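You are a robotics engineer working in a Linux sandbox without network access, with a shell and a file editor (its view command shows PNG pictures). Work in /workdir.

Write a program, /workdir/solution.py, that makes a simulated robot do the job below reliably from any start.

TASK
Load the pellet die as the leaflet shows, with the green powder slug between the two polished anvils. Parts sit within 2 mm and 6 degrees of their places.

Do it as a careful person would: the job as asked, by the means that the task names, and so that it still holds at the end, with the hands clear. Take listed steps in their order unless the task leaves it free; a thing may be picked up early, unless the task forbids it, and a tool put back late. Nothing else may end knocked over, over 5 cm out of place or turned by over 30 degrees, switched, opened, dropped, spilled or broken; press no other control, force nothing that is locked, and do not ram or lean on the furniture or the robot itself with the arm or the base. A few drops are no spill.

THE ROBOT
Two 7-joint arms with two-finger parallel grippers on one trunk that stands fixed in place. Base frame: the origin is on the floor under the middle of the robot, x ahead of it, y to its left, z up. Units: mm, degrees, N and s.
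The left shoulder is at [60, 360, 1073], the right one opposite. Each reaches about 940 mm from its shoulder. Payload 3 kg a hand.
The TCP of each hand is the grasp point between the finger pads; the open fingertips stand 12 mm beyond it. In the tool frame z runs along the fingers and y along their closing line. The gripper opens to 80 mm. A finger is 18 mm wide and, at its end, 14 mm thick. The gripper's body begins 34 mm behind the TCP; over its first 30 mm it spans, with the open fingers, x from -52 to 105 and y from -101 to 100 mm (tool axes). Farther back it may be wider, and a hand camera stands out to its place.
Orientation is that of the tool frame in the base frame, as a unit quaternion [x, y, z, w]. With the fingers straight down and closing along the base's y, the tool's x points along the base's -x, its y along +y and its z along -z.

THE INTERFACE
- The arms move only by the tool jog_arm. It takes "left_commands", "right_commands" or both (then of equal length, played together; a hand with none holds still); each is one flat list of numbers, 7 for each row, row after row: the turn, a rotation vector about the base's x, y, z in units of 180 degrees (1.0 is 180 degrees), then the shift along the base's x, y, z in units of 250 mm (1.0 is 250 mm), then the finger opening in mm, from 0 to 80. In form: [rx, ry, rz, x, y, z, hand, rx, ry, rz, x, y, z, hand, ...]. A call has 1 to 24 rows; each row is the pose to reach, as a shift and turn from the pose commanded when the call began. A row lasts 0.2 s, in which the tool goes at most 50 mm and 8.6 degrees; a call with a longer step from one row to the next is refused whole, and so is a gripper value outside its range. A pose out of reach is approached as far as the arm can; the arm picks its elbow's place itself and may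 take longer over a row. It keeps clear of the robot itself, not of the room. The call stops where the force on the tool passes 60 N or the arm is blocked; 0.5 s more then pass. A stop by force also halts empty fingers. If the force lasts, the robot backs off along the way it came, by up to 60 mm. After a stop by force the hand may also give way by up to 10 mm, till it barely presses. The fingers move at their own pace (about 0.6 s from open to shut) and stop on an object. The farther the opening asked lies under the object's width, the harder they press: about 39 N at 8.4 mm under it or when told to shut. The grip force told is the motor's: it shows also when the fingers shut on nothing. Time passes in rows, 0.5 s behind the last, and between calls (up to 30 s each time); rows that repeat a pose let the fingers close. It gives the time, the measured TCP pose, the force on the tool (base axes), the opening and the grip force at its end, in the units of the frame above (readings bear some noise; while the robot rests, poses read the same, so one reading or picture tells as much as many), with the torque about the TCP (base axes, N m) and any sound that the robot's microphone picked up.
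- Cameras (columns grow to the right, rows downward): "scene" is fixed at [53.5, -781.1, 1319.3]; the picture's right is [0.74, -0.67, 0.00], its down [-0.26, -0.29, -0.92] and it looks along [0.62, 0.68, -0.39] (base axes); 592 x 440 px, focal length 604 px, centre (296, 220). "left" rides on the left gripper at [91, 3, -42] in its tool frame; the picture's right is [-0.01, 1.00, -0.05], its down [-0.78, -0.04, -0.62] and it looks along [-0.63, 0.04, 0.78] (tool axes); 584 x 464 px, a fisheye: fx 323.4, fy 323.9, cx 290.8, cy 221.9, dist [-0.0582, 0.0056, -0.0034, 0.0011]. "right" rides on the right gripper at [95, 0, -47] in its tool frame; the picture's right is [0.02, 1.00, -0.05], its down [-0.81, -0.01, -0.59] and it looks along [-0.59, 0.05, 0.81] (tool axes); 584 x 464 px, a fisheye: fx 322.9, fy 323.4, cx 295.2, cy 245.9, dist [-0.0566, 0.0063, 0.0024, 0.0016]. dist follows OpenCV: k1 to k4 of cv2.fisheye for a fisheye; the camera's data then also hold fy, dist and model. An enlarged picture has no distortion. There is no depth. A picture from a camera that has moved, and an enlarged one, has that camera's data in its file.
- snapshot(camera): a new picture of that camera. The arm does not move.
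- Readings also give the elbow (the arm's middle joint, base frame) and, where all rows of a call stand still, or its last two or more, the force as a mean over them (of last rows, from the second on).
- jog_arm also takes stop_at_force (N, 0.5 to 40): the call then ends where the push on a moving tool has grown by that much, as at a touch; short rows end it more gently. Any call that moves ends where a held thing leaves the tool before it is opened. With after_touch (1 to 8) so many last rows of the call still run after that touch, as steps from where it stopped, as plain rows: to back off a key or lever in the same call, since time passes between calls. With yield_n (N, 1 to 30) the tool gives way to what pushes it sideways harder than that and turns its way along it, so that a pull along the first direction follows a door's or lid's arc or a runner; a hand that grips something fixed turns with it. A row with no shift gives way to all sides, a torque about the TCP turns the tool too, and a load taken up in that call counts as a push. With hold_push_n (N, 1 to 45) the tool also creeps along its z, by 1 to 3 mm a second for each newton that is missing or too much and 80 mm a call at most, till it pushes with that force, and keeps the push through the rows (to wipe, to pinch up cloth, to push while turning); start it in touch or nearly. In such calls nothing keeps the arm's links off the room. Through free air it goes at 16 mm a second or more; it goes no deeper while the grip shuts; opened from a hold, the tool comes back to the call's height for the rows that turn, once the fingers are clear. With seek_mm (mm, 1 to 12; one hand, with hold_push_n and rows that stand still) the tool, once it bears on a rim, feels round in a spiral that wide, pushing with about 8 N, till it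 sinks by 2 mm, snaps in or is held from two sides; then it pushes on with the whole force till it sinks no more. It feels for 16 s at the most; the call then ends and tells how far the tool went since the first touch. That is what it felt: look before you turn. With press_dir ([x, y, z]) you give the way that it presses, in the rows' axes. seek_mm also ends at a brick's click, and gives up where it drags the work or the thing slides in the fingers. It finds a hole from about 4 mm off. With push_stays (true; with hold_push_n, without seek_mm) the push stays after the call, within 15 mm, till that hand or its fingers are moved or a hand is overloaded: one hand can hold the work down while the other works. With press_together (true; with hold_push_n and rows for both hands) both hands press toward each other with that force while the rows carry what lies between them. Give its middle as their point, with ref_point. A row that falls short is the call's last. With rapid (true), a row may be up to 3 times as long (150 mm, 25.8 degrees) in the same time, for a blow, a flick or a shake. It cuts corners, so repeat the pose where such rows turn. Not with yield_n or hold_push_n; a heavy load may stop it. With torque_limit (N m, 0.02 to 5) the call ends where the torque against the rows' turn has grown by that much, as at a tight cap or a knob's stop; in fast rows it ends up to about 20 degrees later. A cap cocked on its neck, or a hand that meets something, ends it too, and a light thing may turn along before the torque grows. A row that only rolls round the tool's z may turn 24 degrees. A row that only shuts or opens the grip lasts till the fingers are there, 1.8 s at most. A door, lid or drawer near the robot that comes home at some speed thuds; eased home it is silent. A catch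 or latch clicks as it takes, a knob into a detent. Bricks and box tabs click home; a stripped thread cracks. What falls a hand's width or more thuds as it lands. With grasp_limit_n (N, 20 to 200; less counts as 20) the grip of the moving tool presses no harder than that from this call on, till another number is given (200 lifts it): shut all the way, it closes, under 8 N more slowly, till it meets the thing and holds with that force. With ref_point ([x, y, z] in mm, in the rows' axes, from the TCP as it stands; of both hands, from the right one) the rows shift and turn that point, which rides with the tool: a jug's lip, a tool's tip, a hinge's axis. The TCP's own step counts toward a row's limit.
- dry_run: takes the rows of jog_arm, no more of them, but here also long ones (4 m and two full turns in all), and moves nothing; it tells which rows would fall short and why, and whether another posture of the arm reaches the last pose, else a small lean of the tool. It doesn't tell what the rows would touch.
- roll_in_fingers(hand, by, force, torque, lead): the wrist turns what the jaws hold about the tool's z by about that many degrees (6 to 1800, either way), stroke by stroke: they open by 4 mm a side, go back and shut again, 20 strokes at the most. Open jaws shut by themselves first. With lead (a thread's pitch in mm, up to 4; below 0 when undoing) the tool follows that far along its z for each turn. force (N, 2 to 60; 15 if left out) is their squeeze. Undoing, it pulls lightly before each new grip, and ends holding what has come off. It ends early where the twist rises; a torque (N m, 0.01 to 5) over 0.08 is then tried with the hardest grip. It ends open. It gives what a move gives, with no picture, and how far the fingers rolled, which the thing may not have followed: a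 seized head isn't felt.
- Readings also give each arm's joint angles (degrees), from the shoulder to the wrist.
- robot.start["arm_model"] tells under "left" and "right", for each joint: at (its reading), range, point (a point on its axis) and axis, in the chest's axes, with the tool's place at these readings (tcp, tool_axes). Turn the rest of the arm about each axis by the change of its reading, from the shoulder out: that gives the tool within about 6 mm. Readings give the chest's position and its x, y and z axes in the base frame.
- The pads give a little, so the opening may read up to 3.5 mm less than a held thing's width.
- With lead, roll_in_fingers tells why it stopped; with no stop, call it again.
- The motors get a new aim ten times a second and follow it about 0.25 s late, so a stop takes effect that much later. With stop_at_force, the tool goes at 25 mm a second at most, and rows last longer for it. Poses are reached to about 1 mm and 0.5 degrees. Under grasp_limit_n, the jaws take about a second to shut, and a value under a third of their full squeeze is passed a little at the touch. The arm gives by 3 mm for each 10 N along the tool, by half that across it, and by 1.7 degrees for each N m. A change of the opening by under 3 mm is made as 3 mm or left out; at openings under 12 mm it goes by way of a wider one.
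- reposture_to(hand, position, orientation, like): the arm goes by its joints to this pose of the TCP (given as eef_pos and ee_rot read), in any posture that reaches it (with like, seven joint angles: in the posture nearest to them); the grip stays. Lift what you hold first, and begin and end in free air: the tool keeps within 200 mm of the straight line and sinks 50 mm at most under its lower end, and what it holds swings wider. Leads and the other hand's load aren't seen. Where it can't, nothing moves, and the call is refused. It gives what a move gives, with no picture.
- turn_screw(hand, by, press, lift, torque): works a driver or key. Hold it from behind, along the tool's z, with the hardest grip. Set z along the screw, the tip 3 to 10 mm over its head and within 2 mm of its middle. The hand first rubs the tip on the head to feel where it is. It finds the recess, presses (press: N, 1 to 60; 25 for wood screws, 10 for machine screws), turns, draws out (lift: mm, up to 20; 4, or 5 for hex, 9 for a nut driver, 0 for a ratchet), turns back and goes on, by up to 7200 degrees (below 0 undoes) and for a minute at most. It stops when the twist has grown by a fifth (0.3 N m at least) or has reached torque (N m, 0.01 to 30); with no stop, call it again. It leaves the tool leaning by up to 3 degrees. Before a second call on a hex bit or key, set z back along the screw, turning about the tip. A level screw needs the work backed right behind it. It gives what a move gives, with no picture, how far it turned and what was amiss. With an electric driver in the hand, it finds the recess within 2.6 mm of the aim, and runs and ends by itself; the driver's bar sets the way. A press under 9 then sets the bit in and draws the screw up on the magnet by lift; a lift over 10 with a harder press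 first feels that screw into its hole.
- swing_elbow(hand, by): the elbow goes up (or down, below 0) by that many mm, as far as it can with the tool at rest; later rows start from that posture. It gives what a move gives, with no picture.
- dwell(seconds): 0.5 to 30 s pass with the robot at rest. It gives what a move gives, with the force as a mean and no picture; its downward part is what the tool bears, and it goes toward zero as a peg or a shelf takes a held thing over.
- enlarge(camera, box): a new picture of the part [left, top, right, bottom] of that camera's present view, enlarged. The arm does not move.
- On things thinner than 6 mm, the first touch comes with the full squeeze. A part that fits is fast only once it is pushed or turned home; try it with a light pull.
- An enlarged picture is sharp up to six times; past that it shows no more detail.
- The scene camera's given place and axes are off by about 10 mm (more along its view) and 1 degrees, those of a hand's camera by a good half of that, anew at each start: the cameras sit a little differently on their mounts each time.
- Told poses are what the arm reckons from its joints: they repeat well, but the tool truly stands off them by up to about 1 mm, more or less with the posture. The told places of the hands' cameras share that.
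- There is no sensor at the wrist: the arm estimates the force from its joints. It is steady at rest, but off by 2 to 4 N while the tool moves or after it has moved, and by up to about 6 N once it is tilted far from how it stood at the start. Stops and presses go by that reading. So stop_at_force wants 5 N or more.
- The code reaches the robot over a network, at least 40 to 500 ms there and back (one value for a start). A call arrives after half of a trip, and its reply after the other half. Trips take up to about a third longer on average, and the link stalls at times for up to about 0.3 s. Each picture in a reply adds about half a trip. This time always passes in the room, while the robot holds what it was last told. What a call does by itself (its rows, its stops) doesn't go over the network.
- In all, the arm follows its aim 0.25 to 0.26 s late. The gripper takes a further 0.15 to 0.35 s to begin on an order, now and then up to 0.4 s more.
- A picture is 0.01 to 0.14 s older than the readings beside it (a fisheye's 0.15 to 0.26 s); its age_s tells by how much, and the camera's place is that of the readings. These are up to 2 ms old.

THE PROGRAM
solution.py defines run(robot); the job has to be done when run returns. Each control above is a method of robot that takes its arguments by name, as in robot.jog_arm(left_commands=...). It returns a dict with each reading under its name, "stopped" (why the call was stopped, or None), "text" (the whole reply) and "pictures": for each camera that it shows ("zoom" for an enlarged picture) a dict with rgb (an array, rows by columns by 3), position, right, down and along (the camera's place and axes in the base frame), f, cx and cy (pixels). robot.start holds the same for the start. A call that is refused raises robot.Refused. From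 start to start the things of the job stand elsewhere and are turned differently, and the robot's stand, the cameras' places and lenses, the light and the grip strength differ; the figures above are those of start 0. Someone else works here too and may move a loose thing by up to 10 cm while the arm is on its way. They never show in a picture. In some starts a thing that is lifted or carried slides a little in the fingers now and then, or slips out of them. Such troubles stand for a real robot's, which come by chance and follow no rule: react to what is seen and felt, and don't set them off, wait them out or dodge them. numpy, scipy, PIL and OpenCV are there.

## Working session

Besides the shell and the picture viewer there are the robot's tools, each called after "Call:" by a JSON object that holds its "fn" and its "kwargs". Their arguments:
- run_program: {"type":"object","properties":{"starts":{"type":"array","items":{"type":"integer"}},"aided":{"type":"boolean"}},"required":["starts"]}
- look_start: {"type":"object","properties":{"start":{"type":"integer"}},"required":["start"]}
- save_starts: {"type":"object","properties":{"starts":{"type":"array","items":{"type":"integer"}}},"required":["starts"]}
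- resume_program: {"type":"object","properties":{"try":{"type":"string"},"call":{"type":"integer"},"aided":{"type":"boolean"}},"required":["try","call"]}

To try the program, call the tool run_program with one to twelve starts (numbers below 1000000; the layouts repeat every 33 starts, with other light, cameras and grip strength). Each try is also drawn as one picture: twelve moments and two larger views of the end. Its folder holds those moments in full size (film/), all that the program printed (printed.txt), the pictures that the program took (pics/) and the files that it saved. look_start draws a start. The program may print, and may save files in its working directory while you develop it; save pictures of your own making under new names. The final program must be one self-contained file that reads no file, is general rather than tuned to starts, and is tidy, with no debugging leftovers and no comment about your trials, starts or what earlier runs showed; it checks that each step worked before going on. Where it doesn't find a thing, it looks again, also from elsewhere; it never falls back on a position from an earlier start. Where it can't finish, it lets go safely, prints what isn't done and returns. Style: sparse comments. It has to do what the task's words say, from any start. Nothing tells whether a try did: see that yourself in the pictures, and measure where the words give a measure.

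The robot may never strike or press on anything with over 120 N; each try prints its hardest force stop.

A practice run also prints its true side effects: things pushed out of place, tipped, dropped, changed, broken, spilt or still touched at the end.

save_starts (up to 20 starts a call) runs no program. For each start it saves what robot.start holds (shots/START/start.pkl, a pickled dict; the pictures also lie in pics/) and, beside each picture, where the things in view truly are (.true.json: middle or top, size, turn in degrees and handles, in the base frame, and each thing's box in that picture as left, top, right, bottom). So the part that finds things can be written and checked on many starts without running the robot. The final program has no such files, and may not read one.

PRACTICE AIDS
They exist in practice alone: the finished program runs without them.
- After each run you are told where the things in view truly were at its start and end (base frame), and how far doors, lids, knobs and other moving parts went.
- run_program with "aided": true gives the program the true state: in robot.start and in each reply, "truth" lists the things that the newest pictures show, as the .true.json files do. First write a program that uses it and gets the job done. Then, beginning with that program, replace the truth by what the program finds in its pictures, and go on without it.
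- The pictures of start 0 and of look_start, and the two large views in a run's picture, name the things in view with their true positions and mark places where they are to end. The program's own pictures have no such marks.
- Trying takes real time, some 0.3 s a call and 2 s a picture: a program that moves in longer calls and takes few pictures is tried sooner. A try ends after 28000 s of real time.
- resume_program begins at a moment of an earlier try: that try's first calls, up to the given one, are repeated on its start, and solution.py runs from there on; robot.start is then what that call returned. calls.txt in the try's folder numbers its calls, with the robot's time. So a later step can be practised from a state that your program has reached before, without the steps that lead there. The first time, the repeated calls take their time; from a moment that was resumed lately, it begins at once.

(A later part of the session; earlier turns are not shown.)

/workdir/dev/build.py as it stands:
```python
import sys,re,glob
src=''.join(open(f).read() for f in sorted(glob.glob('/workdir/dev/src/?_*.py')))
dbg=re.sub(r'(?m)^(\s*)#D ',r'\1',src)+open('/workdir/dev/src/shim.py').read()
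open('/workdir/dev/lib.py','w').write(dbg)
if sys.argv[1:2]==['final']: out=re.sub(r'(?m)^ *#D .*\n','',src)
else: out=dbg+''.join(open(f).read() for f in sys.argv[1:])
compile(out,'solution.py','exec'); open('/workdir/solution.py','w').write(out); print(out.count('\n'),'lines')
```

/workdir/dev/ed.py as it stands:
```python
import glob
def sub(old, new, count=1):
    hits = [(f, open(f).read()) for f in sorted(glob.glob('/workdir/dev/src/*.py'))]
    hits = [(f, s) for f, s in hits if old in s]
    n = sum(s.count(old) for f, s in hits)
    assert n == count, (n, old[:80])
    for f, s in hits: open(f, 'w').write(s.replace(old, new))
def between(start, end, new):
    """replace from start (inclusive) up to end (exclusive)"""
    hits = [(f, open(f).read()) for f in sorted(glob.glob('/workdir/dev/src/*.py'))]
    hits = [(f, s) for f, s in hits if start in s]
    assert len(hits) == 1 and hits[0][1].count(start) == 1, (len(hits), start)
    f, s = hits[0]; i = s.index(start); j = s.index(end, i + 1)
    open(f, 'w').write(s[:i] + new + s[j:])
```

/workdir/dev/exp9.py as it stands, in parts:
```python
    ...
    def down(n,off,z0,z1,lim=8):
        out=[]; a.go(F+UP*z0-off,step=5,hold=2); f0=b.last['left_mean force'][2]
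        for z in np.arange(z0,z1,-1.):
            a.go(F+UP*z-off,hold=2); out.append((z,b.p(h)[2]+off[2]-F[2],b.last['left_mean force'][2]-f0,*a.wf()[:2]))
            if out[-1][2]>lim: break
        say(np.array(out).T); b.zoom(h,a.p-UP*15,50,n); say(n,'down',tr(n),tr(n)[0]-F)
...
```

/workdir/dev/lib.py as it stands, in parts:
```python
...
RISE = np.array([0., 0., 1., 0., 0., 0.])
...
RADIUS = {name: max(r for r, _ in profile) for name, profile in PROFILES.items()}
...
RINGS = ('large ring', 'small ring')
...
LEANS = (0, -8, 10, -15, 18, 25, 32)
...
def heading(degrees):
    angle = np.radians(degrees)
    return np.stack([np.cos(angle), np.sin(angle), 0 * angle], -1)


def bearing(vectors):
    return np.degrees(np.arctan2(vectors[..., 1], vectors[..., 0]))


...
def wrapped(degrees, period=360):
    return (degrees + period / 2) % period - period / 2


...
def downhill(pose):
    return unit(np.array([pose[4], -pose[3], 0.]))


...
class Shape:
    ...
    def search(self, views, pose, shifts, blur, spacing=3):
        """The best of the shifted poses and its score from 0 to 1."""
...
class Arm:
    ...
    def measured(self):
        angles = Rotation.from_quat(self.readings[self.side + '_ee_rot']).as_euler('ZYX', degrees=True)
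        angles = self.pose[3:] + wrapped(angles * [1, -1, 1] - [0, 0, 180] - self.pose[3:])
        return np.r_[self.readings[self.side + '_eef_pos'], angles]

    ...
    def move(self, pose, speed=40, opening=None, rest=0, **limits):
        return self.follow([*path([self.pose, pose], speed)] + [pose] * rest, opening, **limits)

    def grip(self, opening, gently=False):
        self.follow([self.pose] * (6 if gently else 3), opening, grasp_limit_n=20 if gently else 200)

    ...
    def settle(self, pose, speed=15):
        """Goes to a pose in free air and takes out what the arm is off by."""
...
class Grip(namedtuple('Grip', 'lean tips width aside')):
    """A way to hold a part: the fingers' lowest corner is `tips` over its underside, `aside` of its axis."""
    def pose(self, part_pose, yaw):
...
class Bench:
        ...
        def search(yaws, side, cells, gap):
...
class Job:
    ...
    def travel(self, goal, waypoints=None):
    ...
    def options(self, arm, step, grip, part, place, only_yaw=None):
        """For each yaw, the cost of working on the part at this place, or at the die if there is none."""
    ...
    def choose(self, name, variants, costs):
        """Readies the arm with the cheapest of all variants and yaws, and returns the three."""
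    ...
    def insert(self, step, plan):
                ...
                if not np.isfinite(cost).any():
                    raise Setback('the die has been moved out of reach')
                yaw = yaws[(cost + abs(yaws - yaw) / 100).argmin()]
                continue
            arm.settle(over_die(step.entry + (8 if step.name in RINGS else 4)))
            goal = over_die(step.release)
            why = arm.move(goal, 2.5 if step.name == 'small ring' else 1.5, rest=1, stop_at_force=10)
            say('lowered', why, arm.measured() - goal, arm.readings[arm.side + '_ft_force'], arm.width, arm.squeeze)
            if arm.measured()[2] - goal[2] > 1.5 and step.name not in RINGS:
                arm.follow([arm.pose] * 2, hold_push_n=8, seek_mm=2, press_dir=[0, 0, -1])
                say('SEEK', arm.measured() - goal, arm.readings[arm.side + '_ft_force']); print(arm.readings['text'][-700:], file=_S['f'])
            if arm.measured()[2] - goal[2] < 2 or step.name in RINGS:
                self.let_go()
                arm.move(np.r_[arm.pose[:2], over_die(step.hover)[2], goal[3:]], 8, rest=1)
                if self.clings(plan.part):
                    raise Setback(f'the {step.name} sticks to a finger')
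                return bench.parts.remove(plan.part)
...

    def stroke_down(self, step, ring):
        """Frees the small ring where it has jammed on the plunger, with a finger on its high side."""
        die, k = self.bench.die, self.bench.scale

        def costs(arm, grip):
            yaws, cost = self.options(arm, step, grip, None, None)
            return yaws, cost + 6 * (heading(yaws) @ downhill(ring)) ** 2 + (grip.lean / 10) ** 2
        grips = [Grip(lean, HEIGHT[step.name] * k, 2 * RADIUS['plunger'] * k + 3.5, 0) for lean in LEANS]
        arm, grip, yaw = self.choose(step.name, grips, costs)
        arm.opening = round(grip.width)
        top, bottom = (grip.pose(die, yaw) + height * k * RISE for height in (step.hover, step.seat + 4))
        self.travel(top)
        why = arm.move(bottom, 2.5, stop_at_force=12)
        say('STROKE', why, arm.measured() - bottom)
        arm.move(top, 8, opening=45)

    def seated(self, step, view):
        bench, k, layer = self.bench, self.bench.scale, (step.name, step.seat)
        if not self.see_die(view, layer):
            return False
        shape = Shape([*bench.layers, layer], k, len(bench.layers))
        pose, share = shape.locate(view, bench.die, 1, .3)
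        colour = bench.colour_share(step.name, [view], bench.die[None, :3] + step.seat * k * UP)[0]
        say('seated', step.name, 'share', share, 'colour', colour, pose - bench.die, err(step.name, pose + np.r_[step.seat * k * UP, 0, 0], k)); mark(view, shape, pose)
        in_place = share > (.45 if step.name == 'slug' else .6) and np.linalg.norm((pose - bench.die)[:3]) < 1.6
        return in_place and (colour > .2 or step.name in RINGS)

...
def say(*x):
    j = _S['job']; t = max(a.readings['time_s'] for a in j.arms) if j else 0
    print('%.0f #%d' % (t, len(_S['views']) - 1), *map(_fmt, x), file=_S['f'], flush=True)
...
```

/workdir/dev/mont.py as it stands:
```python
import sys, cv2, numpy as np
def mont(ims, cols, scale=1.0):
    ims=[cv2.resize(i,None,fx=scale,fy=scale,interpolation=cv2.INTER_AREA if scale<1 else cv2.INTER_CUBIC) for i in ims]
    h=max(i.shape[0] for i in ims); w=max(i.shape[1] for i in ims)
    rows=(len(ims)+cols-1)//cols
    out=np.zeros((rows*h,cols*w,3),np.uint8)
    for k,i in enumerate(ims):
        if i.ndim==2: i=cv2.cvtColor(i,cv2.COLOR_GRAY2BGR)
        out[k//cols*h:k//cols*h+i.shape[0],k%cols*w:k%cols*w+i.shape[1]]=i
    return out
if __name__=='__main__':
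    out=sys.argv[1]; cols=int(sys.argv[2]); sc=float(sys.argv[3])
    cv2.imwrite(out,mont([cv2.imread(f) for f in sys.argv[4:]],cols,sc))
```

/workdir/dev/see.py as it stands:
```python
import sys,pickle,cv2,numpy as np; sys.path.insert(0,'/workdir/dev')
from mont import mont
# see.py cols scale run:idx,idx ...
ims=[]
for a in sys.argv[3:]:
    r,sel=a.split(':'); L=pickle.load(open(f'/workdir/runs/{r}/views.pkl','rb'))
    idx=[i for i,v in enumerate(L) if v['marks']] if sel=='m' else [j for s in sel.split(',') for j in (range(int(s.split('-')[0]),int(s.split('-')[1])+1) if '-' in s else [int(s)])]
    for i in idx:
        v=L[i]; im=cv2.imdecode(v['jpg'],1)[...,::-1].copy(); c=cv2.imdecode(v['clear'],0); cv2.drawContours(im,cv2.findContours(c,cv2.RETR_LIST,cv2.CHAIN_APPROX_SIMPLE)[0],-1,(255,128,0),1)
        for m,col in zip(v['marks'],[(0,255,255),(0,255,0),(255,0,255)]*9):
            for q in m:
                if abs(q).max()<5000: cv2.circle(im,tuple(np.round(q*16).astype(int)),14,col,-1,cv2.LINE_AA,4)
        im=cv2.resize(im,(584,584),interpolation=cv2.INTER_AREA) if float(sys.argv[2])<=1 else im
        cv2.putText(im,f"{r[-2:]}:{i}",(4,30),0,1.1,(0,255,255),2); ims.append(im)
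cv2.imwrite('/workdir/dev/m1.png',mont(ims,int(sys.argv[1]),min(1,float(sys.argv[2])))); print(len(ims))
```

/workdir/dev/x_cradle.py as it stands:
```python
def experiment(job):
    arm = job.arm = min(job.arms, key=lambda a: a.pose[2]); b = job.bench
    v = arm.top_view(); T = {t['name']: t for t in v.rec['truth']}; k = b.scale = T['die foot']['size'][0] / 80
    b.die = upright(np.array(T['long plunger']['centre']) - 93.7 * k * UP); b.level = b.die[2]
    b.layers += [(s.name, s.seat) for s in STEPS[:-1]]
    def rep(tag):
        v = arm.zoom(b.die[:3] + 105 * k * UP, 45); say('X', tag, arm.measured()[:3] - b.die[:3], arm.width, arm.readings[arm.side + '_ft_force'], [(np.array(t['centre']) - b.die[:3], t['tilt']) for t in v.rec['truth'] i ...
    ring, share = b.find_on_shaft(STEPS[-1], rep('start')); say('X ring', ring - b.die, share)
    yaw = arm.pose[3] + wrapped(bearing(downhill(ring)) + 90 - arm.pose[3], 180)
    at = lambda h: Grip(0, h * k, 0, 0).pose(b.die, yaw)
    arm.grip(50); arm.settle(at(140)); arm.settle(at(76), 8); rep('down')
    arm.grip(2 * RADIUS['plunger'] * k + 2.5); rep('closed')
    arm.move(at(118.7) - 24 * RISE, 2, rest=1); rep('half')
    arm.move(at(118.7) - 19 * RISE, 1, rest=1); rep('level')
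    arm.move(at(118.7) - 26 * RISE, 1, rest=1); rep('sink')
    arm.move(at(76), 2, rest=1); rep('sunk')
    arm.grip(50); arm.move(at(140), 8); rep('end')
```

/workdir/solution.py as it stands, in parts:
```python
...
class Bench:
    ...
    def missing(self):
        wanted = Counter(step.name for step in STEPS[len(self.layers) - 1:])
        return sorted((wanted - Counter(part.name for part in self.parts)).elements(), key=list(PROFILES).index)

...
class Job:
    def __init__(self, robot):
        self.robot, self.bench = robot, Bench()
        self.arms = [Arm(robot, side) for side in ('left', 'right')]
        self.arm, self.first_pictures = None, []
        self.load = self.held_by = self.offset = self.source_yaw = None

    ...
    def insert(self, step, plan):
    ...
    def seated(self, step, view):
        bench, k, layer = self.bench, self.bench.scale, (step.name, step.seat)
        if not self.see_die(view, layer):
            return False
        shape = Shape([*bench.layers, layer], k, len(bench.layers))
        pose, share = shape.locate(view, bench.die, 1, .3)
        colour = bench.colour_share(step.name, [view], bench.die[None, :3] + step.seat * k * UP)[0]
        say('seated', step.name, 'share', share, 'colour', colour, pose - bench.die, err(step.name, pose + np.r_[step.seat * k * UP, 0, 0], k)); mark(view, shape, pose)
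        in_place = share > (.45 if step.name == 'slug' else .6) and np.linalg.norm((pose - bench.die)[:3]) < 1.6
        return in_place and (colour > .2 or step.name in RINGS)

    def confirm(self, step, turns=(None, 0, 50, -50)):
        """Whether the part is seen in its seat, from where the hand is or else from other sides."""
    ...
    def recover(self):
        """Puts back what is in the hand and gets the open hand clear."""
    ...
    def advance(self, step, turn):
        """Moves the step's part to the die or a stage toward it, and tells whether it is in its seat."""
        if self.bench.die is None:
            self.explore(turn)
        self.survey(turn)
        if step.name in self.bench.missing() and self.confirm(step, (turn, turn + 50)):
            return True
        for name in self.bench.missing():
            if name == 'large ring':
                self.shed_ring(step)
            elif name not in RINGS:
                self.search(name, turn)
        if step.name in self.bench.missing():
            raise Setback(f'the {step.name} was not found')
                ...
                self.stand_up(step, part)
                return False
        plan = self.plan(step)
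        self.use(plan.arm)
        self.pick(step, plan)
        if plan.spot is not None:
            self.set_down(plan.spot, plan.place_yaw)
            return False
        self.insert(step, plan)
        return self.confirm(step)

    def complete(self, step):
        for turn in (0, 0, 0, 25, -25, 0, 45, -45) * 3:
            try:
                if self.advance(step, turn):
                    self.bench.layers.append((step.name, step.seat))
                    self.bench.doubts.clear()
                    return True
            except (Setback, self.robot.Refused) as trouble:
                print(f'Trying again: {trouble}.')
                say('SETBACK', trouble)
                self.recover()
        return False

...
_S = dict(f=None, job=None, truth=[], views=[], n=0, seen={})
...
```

```bash
cd /workdir && python3 - <<'E'
s=open('dev/x_cradle.py').read()
s=s[:s.index("    yaw = arm.pose[3]")]+'''    yaw = arm.pose[3] + wrapped(bearing(downhill(ring)) + 90 - arm.pose[3], 180) - 12
    at = lambda h: Grip(0, h + 118.7 * k, 0, 0).pose(b.die, yaw)
    w = 2 * RADIUS['plunger'] * k + 3.5
    arm.grip(w - 12); arm.settle(at(22))
    for h, o in ((7, w - 12), (5, w - 9), (3, w - 6), (1.5, w - 3)):
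        arm.grip(o); arm.move(at(h), 1.5, rest=1, stop_at_force=8); rep('h %s' % h)
    arm.grip(w); arm.move(at(-30), 2.5, stop_at_force=12); rep('stroked')
    arm.grip(50); arm.move(at(22), 8); rep('end')
'''
open('dev/x_cradle.py','w').write(s)
E
python3 dev/build.py dev/x_cradle.py
```

```text
1721 lines
```

Call:
{"fn": "resume_program", "kwargs": {"try": "060_start122", "call": 307, "aided": true}}

```text
start 122: the program ran to its end; ended at 537 s after 24 calls; force stops 0; side effects: none; picture: runs/067_start122/film.png
truly, at the start (base frame, mm): die foot middle [767.0, -126.0, 858.0], turned 119.0 degrees; large seal ring middle [734.0, 231.0, 863.0], turned -8.0 degrees; polished anvil middle [813.0, 91.0, 860.0], turned 119.0 degrees; die barrel middle [796.0, 225.0, 877.0], turned 26.0 degrees; green powder slug middle [743.0, 55.0, 858.0], turned 148.0 degrees; polished anvil middle [779.0, 17.0, 860.0], turned -59.0 degrees; long plunger middle [844.0, 33.0, 878.0], turned -164.0 degrees; small seal ring middle [748.0, 147.0, 863.0], turned 173.0 degrees; die parts board middle [793.0, 122.0, 853.0], turned -81.0 degrees; die leaflet middle [833.0, -402.0, 975.0], turned -89.0 degrees; balance power switch middle [1014.0, 249.0, 891.0], turned to -7.0 degrees (shut -7.0, open 7.0); balance tare button middle [1018.0, 113.0, 892.0], slid to -0.0 (shut 0.0, open 3.0)
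truly, at the end (base frame, mm): die foot middle [767.0, -126.0, 858.0], turned 119.0 degrees; large seal ring middle [775.0, -121.0, 865.0], turned -146.0 degrees; die barrel middle [775.0, -121.0, 892.0], turned 26.0 degrees; long plunger middle [775.0, -121.0, 939.0], turned -167.0 degrees; small seal ring middle [775.0, -121.0, 919.0], turned -179.0 degrees; glass rod middle [954.0, -51.0, 846.0], turned -89.0 degrees; hot plate stirrer speed dial middle [1005.0, -132.0, 899.0], turned to 38.7 degrees (shut 0.0, open 240.0); hot plate stirrer heat dial middle [1003.0, -29.0, 899.0], turned to 128.4 degrees (shut 0.0, open 240.0); chalk suspension tube middle [992.0, -241.0, 892.0], turned -89.0 degrees; die parts board middle [793.0, 127.0, 853.0], turned -81.0 degrees; die leaflet middle [833.0, -402.0, 975.0], turned -89.0 degrees; yellow tube rack middle [993.0, -330.0, 865.0], turned -89.0 degrees; balance tare button middle [1018.0, 113.0, 892.0], slid to -0.0 (shut 0.0, open 3.0); hot plate stirrer middle [1114.0, -78.0, 1021.0], turned -89.0 degrees; main bench first top drawer middle [887.0, 33.0, 670.0], slid to 0.0 (shut 0.0, open 370.0); vortex mixer power switch middle [1111.0, -277.0, 892.0], turned to -7.0 degrees (shut -7.0, open 7.0)
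truly, parts that move: balance power switch turns from -7 (shut) to 7 (open) degrees: -7 at the start, -7 to -7 on the way, -7 at the end; balance tare button slides from 0 (shut) to 3 (open) mm: -0 at the start, -0 to -0 on the way, -0 at the end; hot plate stirrer speed dial turns from 0 (shut) to 240 (open) degrees: 38.7 at the start, 38.7 to 38.7 on the way, 38.7 at the end; hot plate stirrer power switch turns from -7 (shut) to 7 (open) degrees: -7 at the start, -7 to -7 on the way, -7 at the end; hot plate stirrer heat dial turns from 0 (shut) to 240 (open) degrees: 128.4 at the start, 128.4 to 128.4 on the way, 128.4 at the end; main bench first top drawer slides from 0 (shut) to 370 (open) mm: 0 at the start, 0 to 0 on the way, 0 at the end; vortex mixer power switch turns from -7 (shut) to 7 (open) degrees: -7 at the start, -7 to -7 on the way, -7 at the end
```

```bash
cd /workdir && d=$(ls -d runs/*_start122 | tail -1); cut -c1-220 $d/out.txt
```

```text
512 #1 X start [-0.2 -1.0 151.1] 44.00 [-1.400 -2.90 -1.300] [[[0.0 0.0 94.9] 0] [[-1.0 3.0 116.9] 42]]
512 #1 X ring [-2.2 -4.5 118.9 -41.5 -9.4] 0.537
521 #2 X h 7 [0.4 -0.4 140.5] 12.20 [-1.300 -3.20 3.00] [[[0.0 1.0 94.9] 2] [[-2.0 5.0 117.9] 31]]
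524 #3 X h 5 [0.3 -0.6 138.2] 15.20 [-0.600 -2.00 2.50] [[[-1.0 0.0 94.9] 1] [[-2.0 3.0 119.9] 15]]
526 #4 X h 3 [0.2 -0.4 136.3] 18.10 [0.900 -2.30 3.00] [[[-1.0 0.0 94.9] 1] [[-2.0 2.0 120.9] 1]]
528 #5 X h 1.5 [0.3 -0.4 134.0] 21.10 [0.700 -2.50 0.800] [[[0.0 0.0 94.9] 0] [[0.0 0.0 115.9] 11]]
533 #6 X stroked [-0.2 -0.2 102.4] 24.10 [0.400 -1.300 0.600] [[[0.0 0.0 94.9] 0] [[0.0 0.0 74.9] 0]]
536 #7 X end [-0.4 -0.2 153.8] 50.30 [0.700 -1.800 0.200] [[[0.0 0.0 94.9] 0] [[0.0 0.0 74.9] 0]]
536 #7 cpu 2.37 MB 157
```

```bash
cd /workdir && grep -B1 SEEK runs/060_start128/out.txt | cut -c1-200; cd dev && python3 - <<'E'
from ed import *
between('''    def stroke_down(self, step, ring):''','''    def seated(self, step, view):''','''    def stroke_down(self, step, ring):
        """Frees the small ring where it hangs askew: a finger draws its high side outward, then down."""
        die, k = self.bench.die, self.bench.scale
        step = step._replace(hover=step.hover + 5, release=step.seat + 9)

        def costs(arm, grip):
            yaws, cost = self.options(arm, step, grip, None, None)
            return yaws, cost + 6 * (heading(yaws) @ downhill(ring)) ** 2 + (grip.lean / 10) ** 2
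        grips = [Grip(lean, 0, 2 * RADIUS['plunger'] * k + 3.5, 0) for lean in LEANS]
        arm, grip, yaw = self.choose(step.name, grips, costs)
        top, entry, bottom = (grip.pose(die, yaw) + z * k * RISE for z in (step.hover, step.entry, step.release))
        self.travel(top)
        for narrower, height in ((12, 8.5), (9, 6), (6, 3.5), (3, 1.5)):
            arm.grip(grip.width - narrower)
            arm.move(entry + height * RISE, 1.5, rest=1, stop_at_force=8)
        arm.grip(grip.width)
        arm.move(bottom, 2.5, stop_at_force=12)
        #D say('STROKE', arm.measured() - bottom)
        arm.move(top, 8, opening=45)

''')
sub("if arm.measured()[2] - goal[2] > 1.5 and step.name not in RINGS:","if arm.measured()[2] - goal[2] > (1.5 if why else 2) and step.name not in RINGS:")
E
cd .. && python3 dev/build.py
```

```text
186 #27 lowered None [0.1 -0.1 3.9 0.1 -0.2 -0.0] [-1.700 0.800 6.50] 20.50 26.20
203 #27 SEEK [-0.2 0.2 -0.5 -0.4 0.1 0.0] [1.800 2.80 8.30]
1709 lines
```

Call:
{"fn": "run_program", "kwargs": {"starts": [109,112,113,120,130,106], "aided": true}}

```text
start 109: the program ran to its end; ended at 511 s after 340 calls; force stops 0; side effects: none; picture: runs/068_start109/film.png
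truly, at the start (base frame, mm): die foot middle [743.0, 30.0, 870.0], turned -32.0 degrees; large seal ring middle [697.0, 352.0, 876.0], turned -170.0 degrees; polished anvil middle [713.0, 191.0, 873.0], turned 136.0 degrees; die barrel middle [766.0, 385.0, 890.0], turned 7.0 degrees; green powder slug middle [736.0, 151.0, 871.0], turned -165.0 degrees; polished anvil middle [797.0, 242.0, 873.0], turned -71.0 degrees; long plunger middle [803.0, 168.0, 891.0], turned -43.0 degrees; small seal ring middle [716.0, 272.0, 876.0], turned 175.0 degrees; die leaflet middle [800.0, -283.0, 987.0], turned -84.0 degrees; die parts board middle [757.0, 248.0, 866.0], turned -78.0 degrees; hot plate stirrer speed dial middle [957.0, -3.0, 914.0], turned to 66.4 degrees (shut 0.0, open 240.0); chalk suspension tube middle [970.0, -180.0, 902.0], turned -83.0 degrees; yellow tube rack middle [972.0, -197.0, 876.0], turned -83.0 degrees; hot plate stirrer power switch middle [952.0, 52.0, 906.0], turned to -7.0 degrees (shut -7.0, open 7.0); settled oxide tube middle [978.0, -249.0, 902.0], turned -83.0 degrees; glass rod middle [905.0, 77.0, 857.0], turned -83.0 degrees
truly, at the end (base frame, mm): die foot middle [743.0, 30.0, 870.0], turned -34.0 degrees; large seal ring middle [738.0, 22.0, 878.0], turned -168.0 degrees; die barrel middle [738.0, 23.0, 905.0], turned 3.0 degrees; long plunger middle [738.0, 23.0, 953.0], turned -45.0 degrees; small seal ring middle [738.0, 23.0, 933.0], turned 168.0 degrees
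truly, parts that move: hot plate stirrer speed dial turns from 0 (shut) to 240 (open) degrees: 66.4 at the start, 66.4 to 66.4 on the way, 66.4 at the end; hot plate stirrer power switch turns from -7 (shut) to 7 (open) degrees: -7 at the start, -7 to -7 on the way, -7 at the end; balance tare button slides from 0 (shut) to 3 (open) mm: -0 at the start, -0 to -0 on the way, -0 at the end; hot plate stirrer heat dial turns from 0 (shut) to 240 (open) degrees: 98.6 at the start, 98.6 to 98.6 on the way, 98.6 at the end; balance power switch turns from -7 (shut) to 7 (open) degrees: -7 at the start, -7 to -7 on the way, -7 at the end; balance pan slides from -1 (shut) to 6 (open) mm: -0 at the start, -0 to -0 on the way, -0 at the end; main bench first top drawer slides from 0 (shut) to 370 (open) mm: 0 at the start, 0 to 0 on the way, 0 at the end
Trying again: the anvil is not where it was seen.
The die is loaded.

start 112: the program ran to its end; ended at 628 s after 357 calls; force stops 0; side effects: none; picture: runs/068_start112/film.png
truly, at the start (base frame, mm): die foot middle [826.0, -149.0, 865.0], turned 118.0 degrees; large seal ring middle [711.0, 148.0, 869.0], turned -157.0 degrees; polished anvil middle [739.0, 32.0, 867.0], turned -38.0 degrees; die barrel middle [785.0, 173.0, 883.0], turned 17.0 degrees; green powder slug middle [789.0, 16.0, 865.0], turned 81.0 degrees; polished anvil middle [742.0, -92.0, 867.0], turned 13.0 degrees; long plunger middle [801.0, -65.0, 884.0], turned -168.0 degrees; small seal ring middle [724.0, 71.0, 869.0], turned 3.0 degrees; die parts board middle [767.0, 49.0, 860.0], turned -80.0 degrees; die leaflet middle [826.0, -424.0, 982.0], turned -85.0 degrees
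truly, at the end (base frame, mm): die foot middle [828.0, -149.0, 865.0], turned 118.0 degrees; large seal ring middle [836.0, -145.0, 872.0], turned -118.0 degrees; polished anvil middle [836.0, -145.0, 883.0], turned -36.0 degrees; die barrel middle [836.0, -145.0, 898.0], turned 15.0 degrees; green powder slug middle [836.0, -145.0, 896.0], turned 39.0 degrees; polished anvil middle [836.0, -145.0, 910.0], turned -8.0 degrees; long plunger middle [836.0, -145.0, 942.0], turned 164.0 degrees; small seal ring middle [836.0, -145.0, 924.0], turned -14.0 degrees
truly, parts that move: balance tare button slides from 0 (shut) to 3 (open) mm: -0 at the start, -0 to -0 on the way, -0 at the end; hot plate stirrer heat dial turns from 0 (shut) to 240 (open) degrees: 112.9 at the start, 112.9 to 112.9 on the way, 112.9 at the end; hot plate stirrer power switch turns from -7 (shut) to 7 (open) degrees: -7 at the start, -7 to -7 on the way, -7 at the end; balance power switch turns from -7 (shut) to 7 (open) degrees: -7 at the start, -7 to -7 on the way, -7 at the end; hot plate stirrer speed dial turns from 0 (shut) to 240 (open) degrees: 170.7 at the start, 170.7 to 170.7 on the way, 170.7 at the end; main bench first top drawer slides from 0 (shut) to 370 (open) mm: 0 at the start, 0 to 0 on the way, 0 at the end
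The die is loaded.

start 113: the program ran to its end; ended at 573 s after 310 calls; force stops 0; side effects: none; picture: runs/068_start113/film.png
truly, at the start (base frame, mm): die foot middle [765.0, -175.0, 859.0], turned -51.0 degrees; large seal ring middle [738.0, 174.0, 863.0], turned -18.0 degrees; polished anvil middle [737.0, 56.0, 861.0], turned 28.0 degrees; die barrel middle [807.0, 150.0, 878.0], turned -12.0 degrees; green powder slug middle [796.0, 43.0, 859.0], turned 13.0 degrees; polished anvil middle [721.0, -13.0, 861.0], turned -32.0 degrees; long plunger middle [779.0, -18.0, 879.0], turned 136.0 degrees; small seal ring middle [731.0, 101.0, 863.0], turned 169.0 degrees; die parts board middle [768.0, 71.0, 854.0], turned -96.0 degrees; die leaflet middle [783.0, -463.0, 975.0], turned -82.0 degrees
truly, at the end (base frame, mm): die foot middle [765.0, -175.0, 859.0], turned -50.0 degrees; large seal ring middle [758.0, -181.0, 867.0], turned -32.0 degrees; polished anvil middle [759.0, -180.0, 908.0], turned -86.0 degrees; die barrel middle [759.0, -180.0, 895.0], turned -15.0 degrees; green powder slug middle [758.0, -181.0, 893.0], turned -52.0 degrees; polished anvil middle [758.0, -181.0, 879.0], turned -46.0 degrees; long plunger middle [759.0, -180.0, 943.0], turned 123.0 degrees; small seal ring middle [759.0, -180.0, 923.0], turned 116.0 degrees
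truly, parts that move: balance power switch turns from -7 (shut) to 7 (open) degrees: -7 at the start, -7 to -7 on the way, -7 at the end; balance tare button slides from 0 (shut) to 3 (open) mm: -0 at the start, -0 to -0 on the way, -0 at the end; hot plate stirrer heat dial turns from 0 (shut) to 240 (open) degrees: 182.7 at the start, 182.7 to 182.7 on the way, 182.7 at the end; hot plate stirrer power switch turns from -7 (shut) to 7 (open) degrees: -7 at the start, -7 to -7 on the way, -7 at the end; hot plate stirrer speed dial turns from 0 (shut) to 240 (open) degrees: 103.1 at the start, 103.1 to 103.1 on the way, 103.1 at the end; main bench first top drawer slides from 0 (shut) to 370 (open) mm: 28.7 at the start, 28.7 to 28.7 on the way, 28.7 at the end; balance pan slides from -1 (shut) to 6 (open) mm: 0 at the start, 0 to 0 on the way, 0 at the end
The die is loaded.

start 120: the program ran to its end; ended at 353 s after 237 calls; force stops 0; side effects: none; picture: runs/068_start120/film.png
truly, at the start (base frame, mm): die foot middle [666.0, -117.0, 869.0], turned -45.0 degrees; large seal ring middle [631.0, 222.0, 872.0], turned 8.0 degrees; polished anvil middle [707.0, 88.0, 871.0], turned -43.0 degrees; die barrel middle [719.0, 200.0, 888.0], turned 18.0 degrees; green powder slug middle [644.0, 81.0, 868.0], turned -41.0 degrees; polished anvil middle [618.0, 12.0, 871.0], turned -91.0 degrees; long plunger middle [713.0, 29.0, 889.0], turned -8.0 degrees; small seal ring middle [634.0, 143.0, 873.0], turned 18.0 degrees; die parts board middle [669.0, 114.0, 863.0], turned -90.0 degrees; die leaflet middle [705.0, -422.0, 985.0], turned -90.0 degrees; balance power switch middle [865.0, 254.0, 903.0], turned to -7.0 degrees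 (shut -7.0, open 7.0); balance tare button middle [852.0, 111.0, 904.0], slid to -0.0 (shut 0.0, open 3.0); glass rod middle [810.0, -64.0, 856.0], turned -90.0 degrees; chalk suspension tube middle [879.0, -254.0, 906.0], turned -90.0 degrees; chalk suspension tube middle [880.0, -332.0, 906.0], turned -90.0 degrees
truly, at the end (base frame, mm): die foot middle [666.0, -117.0, 869.0], turned -45.0 degrees; large seal ring middle [660.0, -124.0, 876.0], turned -27.0 degrees; die barrel middle [660.0, -124.0, 904.0], turned 17.0 degrees; long plunger middle [660.0, -123.0, 953.0], turned -12.0 degrees; small seal ring middle [660.0, -124.0, 933.0], turned 28.0 degrees; die leaflet middle [705.0, -422.0, 985.0], turned -90.0 degrees
truly, parts that move: balance power switch turns from -7 (shut) to 7 (open) degrees: -7 at the start, -7 to -7 on the way, -7 at the end; balance tare button slides from 0 (shut) to 3 (open) mm: -0 at the start, -0 to -0 on the way, -0 at the end; hot plate stirrer heat dial turns from 0 (shut) to 240 (open) degrees: 46.8 at the start, 46.8 to 46.8 on the way, 46.8 at the end; balance pan slides from -1 (shut) to 6 (open) mm: 0 at the start, 0 to 0 on the way, 0 at the end; hot plate stirrer power switch turns from -7 (shut) to 7 (open) degrees: -7 at the start, -7 to -7 on the way, -7 at the end; hot plate stirrer speed dial turns from 0 (shut) to 240 (open) degrees: 28 at the start, 28 to 28 on the way, 28 at the end; main bench first top drawer slides from 0 (shut) to 370 (open) mm: 0 at the start, 0 to 0 on the way, 0 at the end
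The die is loaded.

start 130: the program ran to its end; ended at 334 s after 231 calls; force stops 0; side effects: none; picture: runs/068_start130/film.png
truly, at the start (base frame, mm): die foot middle [756.0, 2.0, 872.0], turned -108.0 degrees; large seal ring middle [729.0, 350.0, 876.0], turned 10.0 degrees; polished anvil middle [725.0, 194.0, 874.0], turned -83.0 degrees; die barrel middle [804.0, 352.0, 890.0], turned 52.0 degrees; green powder slug middle [825.0, 202.0, 872.0], turned 176.0 degrees; polished anvil middle [756.0, 117.0, 874.0], turned -91.0 degrees; long plunger middle [831.0, 137.0, 891.0], turned 163.0 degrees; small seal ring middle [742.0, 265.0, 876.0], turned -171.0 degrees; die leaflet middle [831.0, -283.0, 989.0], turned -87.0 degrees; die parts board middle [789.0, 239.0, 867.0], turned -81.0 degrees
truly, at the end (base frame, mm): die foot middle [756.0, 3.0, 872.0], turned -108.0 degrees; large seal ring middle [747.0, 6.0, 879.0], turned 51.0 degrees; die barrel middle [748.0, 5.0, 905.0], turned 46.0 degrees; long plunger middle [748.0, 5.0, 951.0], turned 156.0 degrees; small seal ring middle [747.0, 5.0, 932.0], turned -174.0 degrees
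truly, parts that move: balance tare button slides from 0 (shut) to 3 (open) mm: -0 at the start, -0 to -0 on the way, -0 at the end; hot plate stirrer heat dial turns from 0 (shut) to 240 (open) degrees: 193.4 at the start, 193.4 to 193.4 on the way, 193.4 at the end; balance power switch turns from -7 (shut) to 7 (open) degrees: -7 at the start, -7 to -7 on the way, -7 at the end; hot plate stirrer power switch turns from -7 (shut) to 7 (open) degrees: -7 at the start, -7 to -7 on the way, -7 at the end; balance pan slides from -1 (shut) to 6 (open) mm: 0 at the start, 0 to 0 on the way, 0 at the end; hot plate stirrer speed dial turns from 0 (shut) to 240 (open) degrees: 237 at the start, 237 to 237 on the way, 237 at the end; main bench first top drawer slides from 0 (shut) to 370 (open) mm: 0 at the start, 0 to 0 on the way, 0 at the end
The die is loaded.

start 106: the program ran to its end; ended at 608 s after 343 calls; force stops 0; side effects: none; picture: runs/068_start106/film.png
truly, at the start (base frame, mm): die foot middle [740.0, -5.0, 874.0], turned 79.0 degrees; large seal ring middle [757.0, 339.0, 881.0], turned 168.0 degrees; polished anvil middle [723.0, 167.0, 878.0], turned -103.0 degrees; die barrel middle [829.0, 341.0, 893.0], turned -18.0 degrees; green powder slug middle [720.0, 93.0, 876.0], turned 24.0 degrees; polished anvil middle [809.0, 149.0, 878.0], turned -62.0 degrees; long plunger middle [807.0, 108.0, 894.0], turned 166.0 degrees; small seal ring middle [743.0, 255.0, 881.0], turned 171.0 degrees; die leaflet middle [820.0, -296.0, 992.0], turned -86.0 degrees; die parts board middle [778.0, 217.0, 871.0], turned -99.0 degrees
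truly, at the end (base frame, mm): die foot middle [740.0, -5.0, 874.0], turned 79.0 degrees; large seal ring middle [748.0, -6.0, 880.0], turned 171.0 degrees; die barrel middle [748.0, -6.0, 905.0], turned -21.0 degrees; long plunger middle [748.0, -6.0, 949.0], turned 164.0 degrees; small seal ring middle [748.0, -6.0, 931.0], turned 165.0 degrees
truly, parts that move: balance tare button slides from 0 (shut) to 3 (open) mm: -0 at the start, -0 to -0 on the way, -0 at the end; balance power switch turns from -7 (shut) to 7 (open) degrees: -7 at the start, -7 to -7 on the way, -7 at the end; hot plate stirrer heat dial turns from 0 (shut) to 240 (open) degrees: 63.9 at the start, 63.9 to 63.9 on the way, 63.9 at the end; hot plate stirrer power switch turns from -7 (shut) to 7 (open) degrees: -7 at the start, -7 to -7 on the way, -7 at the end; balance pan slides from -1 (shut) to 6 (open) mm: 0 at the start, 0 to 0 on the way, 0 at the end; hot plate stirrer speed dial turns from 0 (shut) to 240 (open) degrees: 93.3 at the start, 93.3 to 93.3 on the way, 93.3 at the end; main bench first top drawer slides from 0 (shut) to 370 (open) mm: 0 at the start, 0 to 0 on the way, 0 at the end
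Trying again: the small ring slipped out of the fingers.
The die is loaded.
```

```bash
cd /workdir && grep -E "#(49|50|60|61) seated" runs/068_start109/out.txt | cut -c1-150; sed -n '/#62 load/,$p' runs/068_start112/out.txt | grep -v -E "route|settle|weigh|board|unw|STOP" | cut -c1-150; grep "#28 route" runs/068_start112/out.txt | cut -c1-200; for s in 109 112 113 130; do grep -B7 " SEEK" runs/068_start$s/out.txt | grep -E " load | die |lowered|settle" | sed 's/share.*ERR/ERR/; s/stopped.*muc//' | cut -c1-100 | tr '\n' '|'; echo; done; python3 dev/see.py 4 .55 068_start109:49,50,61 068_start112:62-66
```

```text
302 #49 seated anvil share 0.677 colour 0.133 [3.1 0.7 0.1 -0.0 0.0] ERR[3.2 0.2 30.4]
308 #50 seated anvil share 0.703 colour 0.000 [-1.3 -2.9 0.1 0.0 -0.0] ERR[-1.4 -3.2 30.3]
370 #61 seated anvil share 0.986 colour 1.000 [0.2 -0.1 0.1 0.0 0.0] ERR[0.4 -0.2 0.7]
518 #62 load small ring share 0.799 True moved [-0.2 0.0 0.0 -0.1 -0.2] 32.00 1.400 ERR[-0.0 -0.3 -0.7] yaw -8
518 #62 die [836.4 -144.2 849.8] share 0.897 moved [0.2 0.7 0.7] ERR[1.0 0.8 0.0]
524 #62 lowered None [-0.1 0.0 -0.3 0.2 -0.3 0.0] [1.700 1.100 0.200] 31.80 0.000
528 #63 die [836.5 -144.5 849.5] share 0.797 moved [0.1 -0.3 -0.4] ERR[1.0 0.5 -0.3]
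528 #63 seated small ring share 0.266 colour 0.000 [-2.8 3.4 0.0 -0.0 0.0] ERR[-2.3 2.9 -41.1] tilt 20 yaw -6
528 #63 ASKEW [0.8 -0.5 111.3 -14.9 -13.6] 0.881 ERR[0.8 -0.4 -1.0] tilt 20 yaw -6
528 #63 TIP small ring 9.90 right 127.3 [-15 0 23.04 0]
550 #63 STROKE [0.9 0.1 36.8 -0.0 -0.2 -0.1]
559 #64 die [835.9 -144.4 849.6] share 0.837 moved [-0.5 0.1 0.1] ERR[0.5 0.6 -0.2]
559 #64 seated small ring share 0.241 colour 0.125 [-3.4 0.5 0.0 0.0 0.0] ERR[-3.5 0.1 -41.0] tilt 20 yaw -5
559 #64 ASKEW [5.9 0.6 101.4 -8.2 -0.3] 0.551 ERR[5.8 0.5 -10.6] tilt 20 yaw -5
559 #64 TIP small ring 7.87 right 127.3 [-15 0 23.04 0]
582 #64 STROKE [1.0 0.3 36.3 -0.1 -0.1 -0.4]
592 #65 die [835.9 -144.6 849.4] share 0.833 moved [-0.1 -0.2 -0.2] ERR[0.4 0.4 -0.4]
592 #65 seated small ring share 0.238 colour 0.000 [-3.7 -1.4 0.1 0.0 0.0] ERR[-3.9 -2.0 -41.1] tilt 19 yaw -6
592 #65 ASKEW [7.9 4.3 101.7 -15.9 -5.2] 0.528 ERR[7.6 4.4 -10.6] tilt 19 yaw -6
592 #65 TIP small ring 9.21 right 127.3 [-15 0 23.04 0]
616 #65 STROKE [0.9 0.7 34.0 -0.1 -0.0 -0.0]
622 #66 die [836.6 -144.2 849.2] share 0.895 moved [0.7 0.4 -0.2] ERR[1.1 0.8 -0.6]
622 #66 seated small ring share 0.939 colour 0.625 [-0.7 0.1 -0.1 0.0 0.0] ERR[-0.1 0.9 -1.5] yaw -14
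628 #66 cpu 40.93 MB 319
212 #28 route [835.8 -144.6 925.2 311.3 25.0 0.0] [743.6 -28.1 1064.4 193.1 0.0 0.0] gap 0.049 7 [360.0 -400.0 1203.0] 1179.4 1064.4 2 [15.9 53.7 6.7 61.2 -33.2 59.9 -96.2]
149 #26 load anvil ERR[0.4 -0.3 1.0]|153 #27 load anvil ERR[0.2 -0.3 1.6]|153 #27 die [737.9 21.9 855.1] ERR[-0.4 -0.5 1.2]|155 #27 settle miss [-0.7 -0.3 -0.6 0.1 0.1 -0.2]|158 #27 lowered h [-0.3 0.2 3.2 0.1 -0.0 -0.3] [1.300 0.200 -0.300] 19.20 51.40|
383 #50 load anvil ERR[-0.6 0.2 -0.4]|383 #50 die [836.2 -145.1 849.4] ERR[0.8 -0.1 -0.4]|385 #50 settle miss [0.2 0.3 0.7 -0.2 -0.2 -0.1]|386 #50 settle miss [0.2 0.4 -0.8 -0.2 -0.2 -0.1]|390 #50 lowered  [0.5 0.5 5.1 -0.2 -0.3 -0.3] [-1.100 1.100 1.300] 17.80 48.10|
410 #49 load anvil ERR[-0.7 -0.8 0.3]|417 #50 load anvil ERR[-0.9 1.0 0.3]|417 #50 die [757.7 -180.3 843.4] ERR[-0.2 0.5 0.8]|422 #50 lowered  [0.0 0.4 5.0 -0.2 -0.2 0.1] [0.700 0.400 -0.300] 19.70 31.70|
142 #26 load anvil ERR[-0.6 0.9 0.5]|145 #27 load anvil ERR[-0.5 1.0 0.3]|145 #27 die [747.1 5.9 857.0] ERR[-0.8 1.3 0.3]|149 #27 lowered None [-0.1 0.2 3.8 -0.2 -0.2 -0.0] [-4.80 1.300 6.30] 18.70 18.20|
8
```

View /workdir/dev/m1.png

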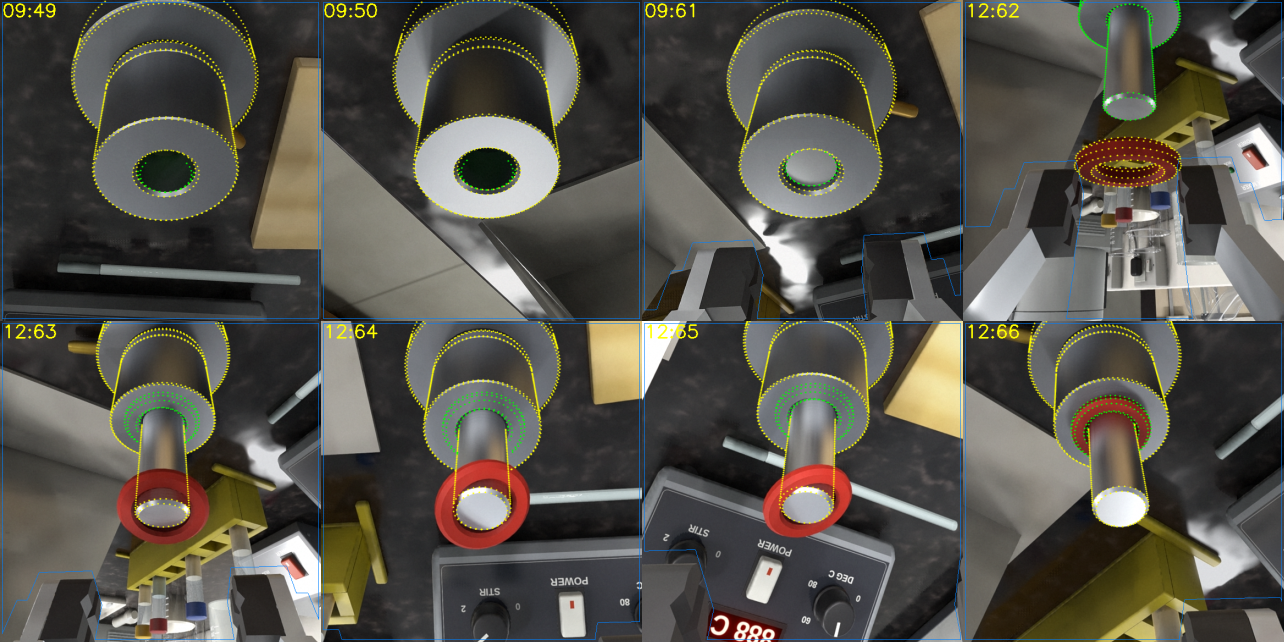

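```bash
cd /workdir && python3 - <<'E'
import glob,re,numpy as np
S={}; seeks={}
for f in sorted(glob.glob('runs/0[3-9]*/out.txt')):
    barrel=False; last=''
    for l in open(f):
        m=re.search(r' load (.*?) share',l)
        if m: last=m[1]
        if ' lowered ' in l: seeks.setdefault(last,[0,0])[0]+=1
        if ' SEEK' in l: seeks[last][1]+=1
        m=re.search(r'seated (.*?) share (\S+) colour (\S+) \[(.*?)\] ?(ERR\[(.*?)\])?',l)
        if not m: continue
        if m[1]=='barrel': barrel=True
        n=m[1]+('2' if m[1]=='anvil' and barrel else ''); d=np.linalg.norm(np.array(m[4].split(),float)[:3])
        true='?' if not m[6] else 'T' if np.linalg.norm(np.array(m[6].split(),float))<5 else 'F'
        S.setdefault((n,true),[]).append((float(m[2]),float(m[3]),d))
for k in sorted(S):
    a=np.array(S[k])
    if k[1]=='T': print(k,len(a),'share',np.sort(a[:,0])[:4].round(2),'col',np.sort(a[:,1])[:4].round(2),'off',np.sort(a[:,2])[-4:].round(1))
    else: print(k,len(a),a[np.argsort(-a[:,0])][:4].round(2).tolist())
print(seeks)
E
```

```text
('anvil', 'F') 4 [[0.43, 1.0, 3.18], [0.41, 1.0, 3.13], [0.22, 1.0, 1.26], [0.2, 1.0, 4.35]]
('anvil', 'T') 44 share [0.74 0.75 0.77 0.78] col [1. 1. 1. 1.] off [0.6 0.7 0.7 0.7]
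('anvil2', 'F') 4 [[0.7, 0.0, 3.18], [0.69, 0.2, 3.16], [0.69, 0.46, 3.05], [0.68, 0.13, 3.18]]
('anvil2', 'T') 43 share [0.69 0.7  0.78 0.84] col [1. 1. 1. 1.] off [0.5 0.7 1.3 2.2]
('barrel', 'T') 44 share [0.89 0.9  0.91 0.92] col [1. 1. 1. 1.] off [1.  1.  1.  1.2]
('large ring', 'F') 120 [[0.3, 0.25, 1.92], [0.3, 0.12, 2.12], [0.29, 0.12, 1.71], [0.29, 0.12, 1.7]]
('large ring', 'T') 46 share [0.81 0.83 0.83 0.85] col [0.12 0.12 0.14 0.38] off [0.8 0.9 0.9 1. ]
('plunger', 'F') 30 [[0.31, 1.0, 1.08], [0.26, 1.0, 2.73], [0.25, 0.0, 0.64], [0.24, 0.0, 0.17]]
('plunger', 'T') 41 share [0.79 0.8  0.8  0.83] col [1. 1. 1. 1.] off [0.7 0.7 0.8 1. ]
('slug', 'F') 4 [[0.92, 0.0, 0.86], [0.9, 0.0, 0.63], [0.73, 0.0, 1.53], [0.67, 0.0, 0.59]]
('slug', 'T') 44 share [0.49 0.56 0.57 0.6 ] col [1. 1. 1. 1.] off [0.9 0.9 0.9 1.2]
('small ring', 'F') 19 [[0.46, 0.75, 0.73], [0.38, 0.62, 2.75], [0.3, 0.0, 4.17], [0.3, 0.12, 3.6]]
('small ring', 'T') 40 share [0.86 0.86 0.87 0.89] col [0.62 0.62 0.62 0.62] off [0.7 0.7 0.8 0.8]
{'large ring': [73, 0], 'anvil': [86, 10], 'barrel': [44, 1], 'slug': [44, 6], 'plunger': [41, 0], 'small ring': [42, 0]}
```

```bash
cd /workdir/dev && python3 - <<'E'
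from ed import *
sub("(colour > .2 or step.name in RINGS)","(colour > .6 or step.name in RINGS)")
sub("self.arm, self.first_pictures = None, []","self.arm, self.attempted, self.first_pictures = None, None, []")
sub("if step.name in self.bench.missing() and self.confirm(step, (turn, turn + 50)):","if step is self.attempted and step.name in self.bench.missing() and self.confirm(step, (turn, turn + 50)):")
sub('''        self.insert(step, plan)
        return self.confirm(step)''','''        self.attempted = step
        self.insert(step, plan)
        return self.confirm(step)''')
sub('''            except (Setback, self.robot.Refused) as trouble:
                print(f'Trying again: {trouble}.')
                #D say('SETBACK', trouble)
                self.recover()''','''            except (Setback, self.robot.Refused, ValueError) as trouble:
                print(f'Trying again: {trouble}.')
                #D say('SETBACK', trouble); isinstance(trouble, Setback) or _tb.print_exc(file=_S['f'])
                with contextlib.suppress(self.robot.Refused):
                    self.recover()''')
E
cd .. && python3 dev/build.py final && awk 'length>116{print NR": "length": "$0}' solution.py; python3 -m pyflakes solution.py 2>&1 | head -3
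```

```text
1624 lines
355: 123:         fine, _ = self.search([view], coarse, (grid((9 * pixel, 9 * pixel, 0), pixel)[:, None] + depths).reshape(-1, 3), 1)
416: 120:         twist = (bearing(np.array(model['tool_axes'][0])) - bearing(np.subtract(model['tcp'], model['point'][0]))) % 360
674: 117:         return (abs((points[..., :3] - self.board) @ self.board_axes)[..., :2] < self.board_size / 2 - inset).all(-1)
700: 119:         half = np.concatenate([corners(box) for box in HAND_BOXES] + [corners(FINGER_BOXES[0]) + [0, opening / 2, -3]])
759: 135:         yaw = angles[(np.linalg.norm(sides, axis=1) * np.exp(-wrapped(bearing(sides) - angles[:, None], 90) ** 2 / 8)).sum(1).argmax()]
925: 121:             points = np.concatenate([easel() @ axes + corner for score, _, _, corner, axes in fine if score > .8 * best])
1070: 117:         for spot, height in ((self.beside_die(), 215), ((bench.board + bench.die[:3]) / 2, 130), (bench.board, 215)):
1156: 120:             slides = grid((4, 0, 12), 2 * view.pixel_size(pose)) @ orientation(arm.pose * [0, 0, 0, 1, 0, 0]).T - 9 * UP
1178: 118:             return [Grip(lean, max(.3, step.tips - .6 * part.misses - abs(lean) / 6) * k, RING_WALL * k, side * aside)
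1190: 127:             place, rises, obstacles = bench.die, np.linspace(step.release, step.hover, 3) * k, bench.obstacles(part, die=False)
1269: 118:                 cost += pick.min() + 3 * share + abs(skew) / 25 + 3 * last_tilt / max(tilts) + (turned.lean / 50) ** 4
1477: 125:             view = arm.zoom(bench.die[:3] + (.4 * (step.entry - 15) + .6 * step.hover) * k * UP, (top - step.entry) / 2 + 34)
1584: 125:             if part.name == 'large ring' and self.bench.on_post(part.pose) and (tilt(part.pose) < TIPPED or part.misses > 1):
python3.13: No module named pyflakes
```

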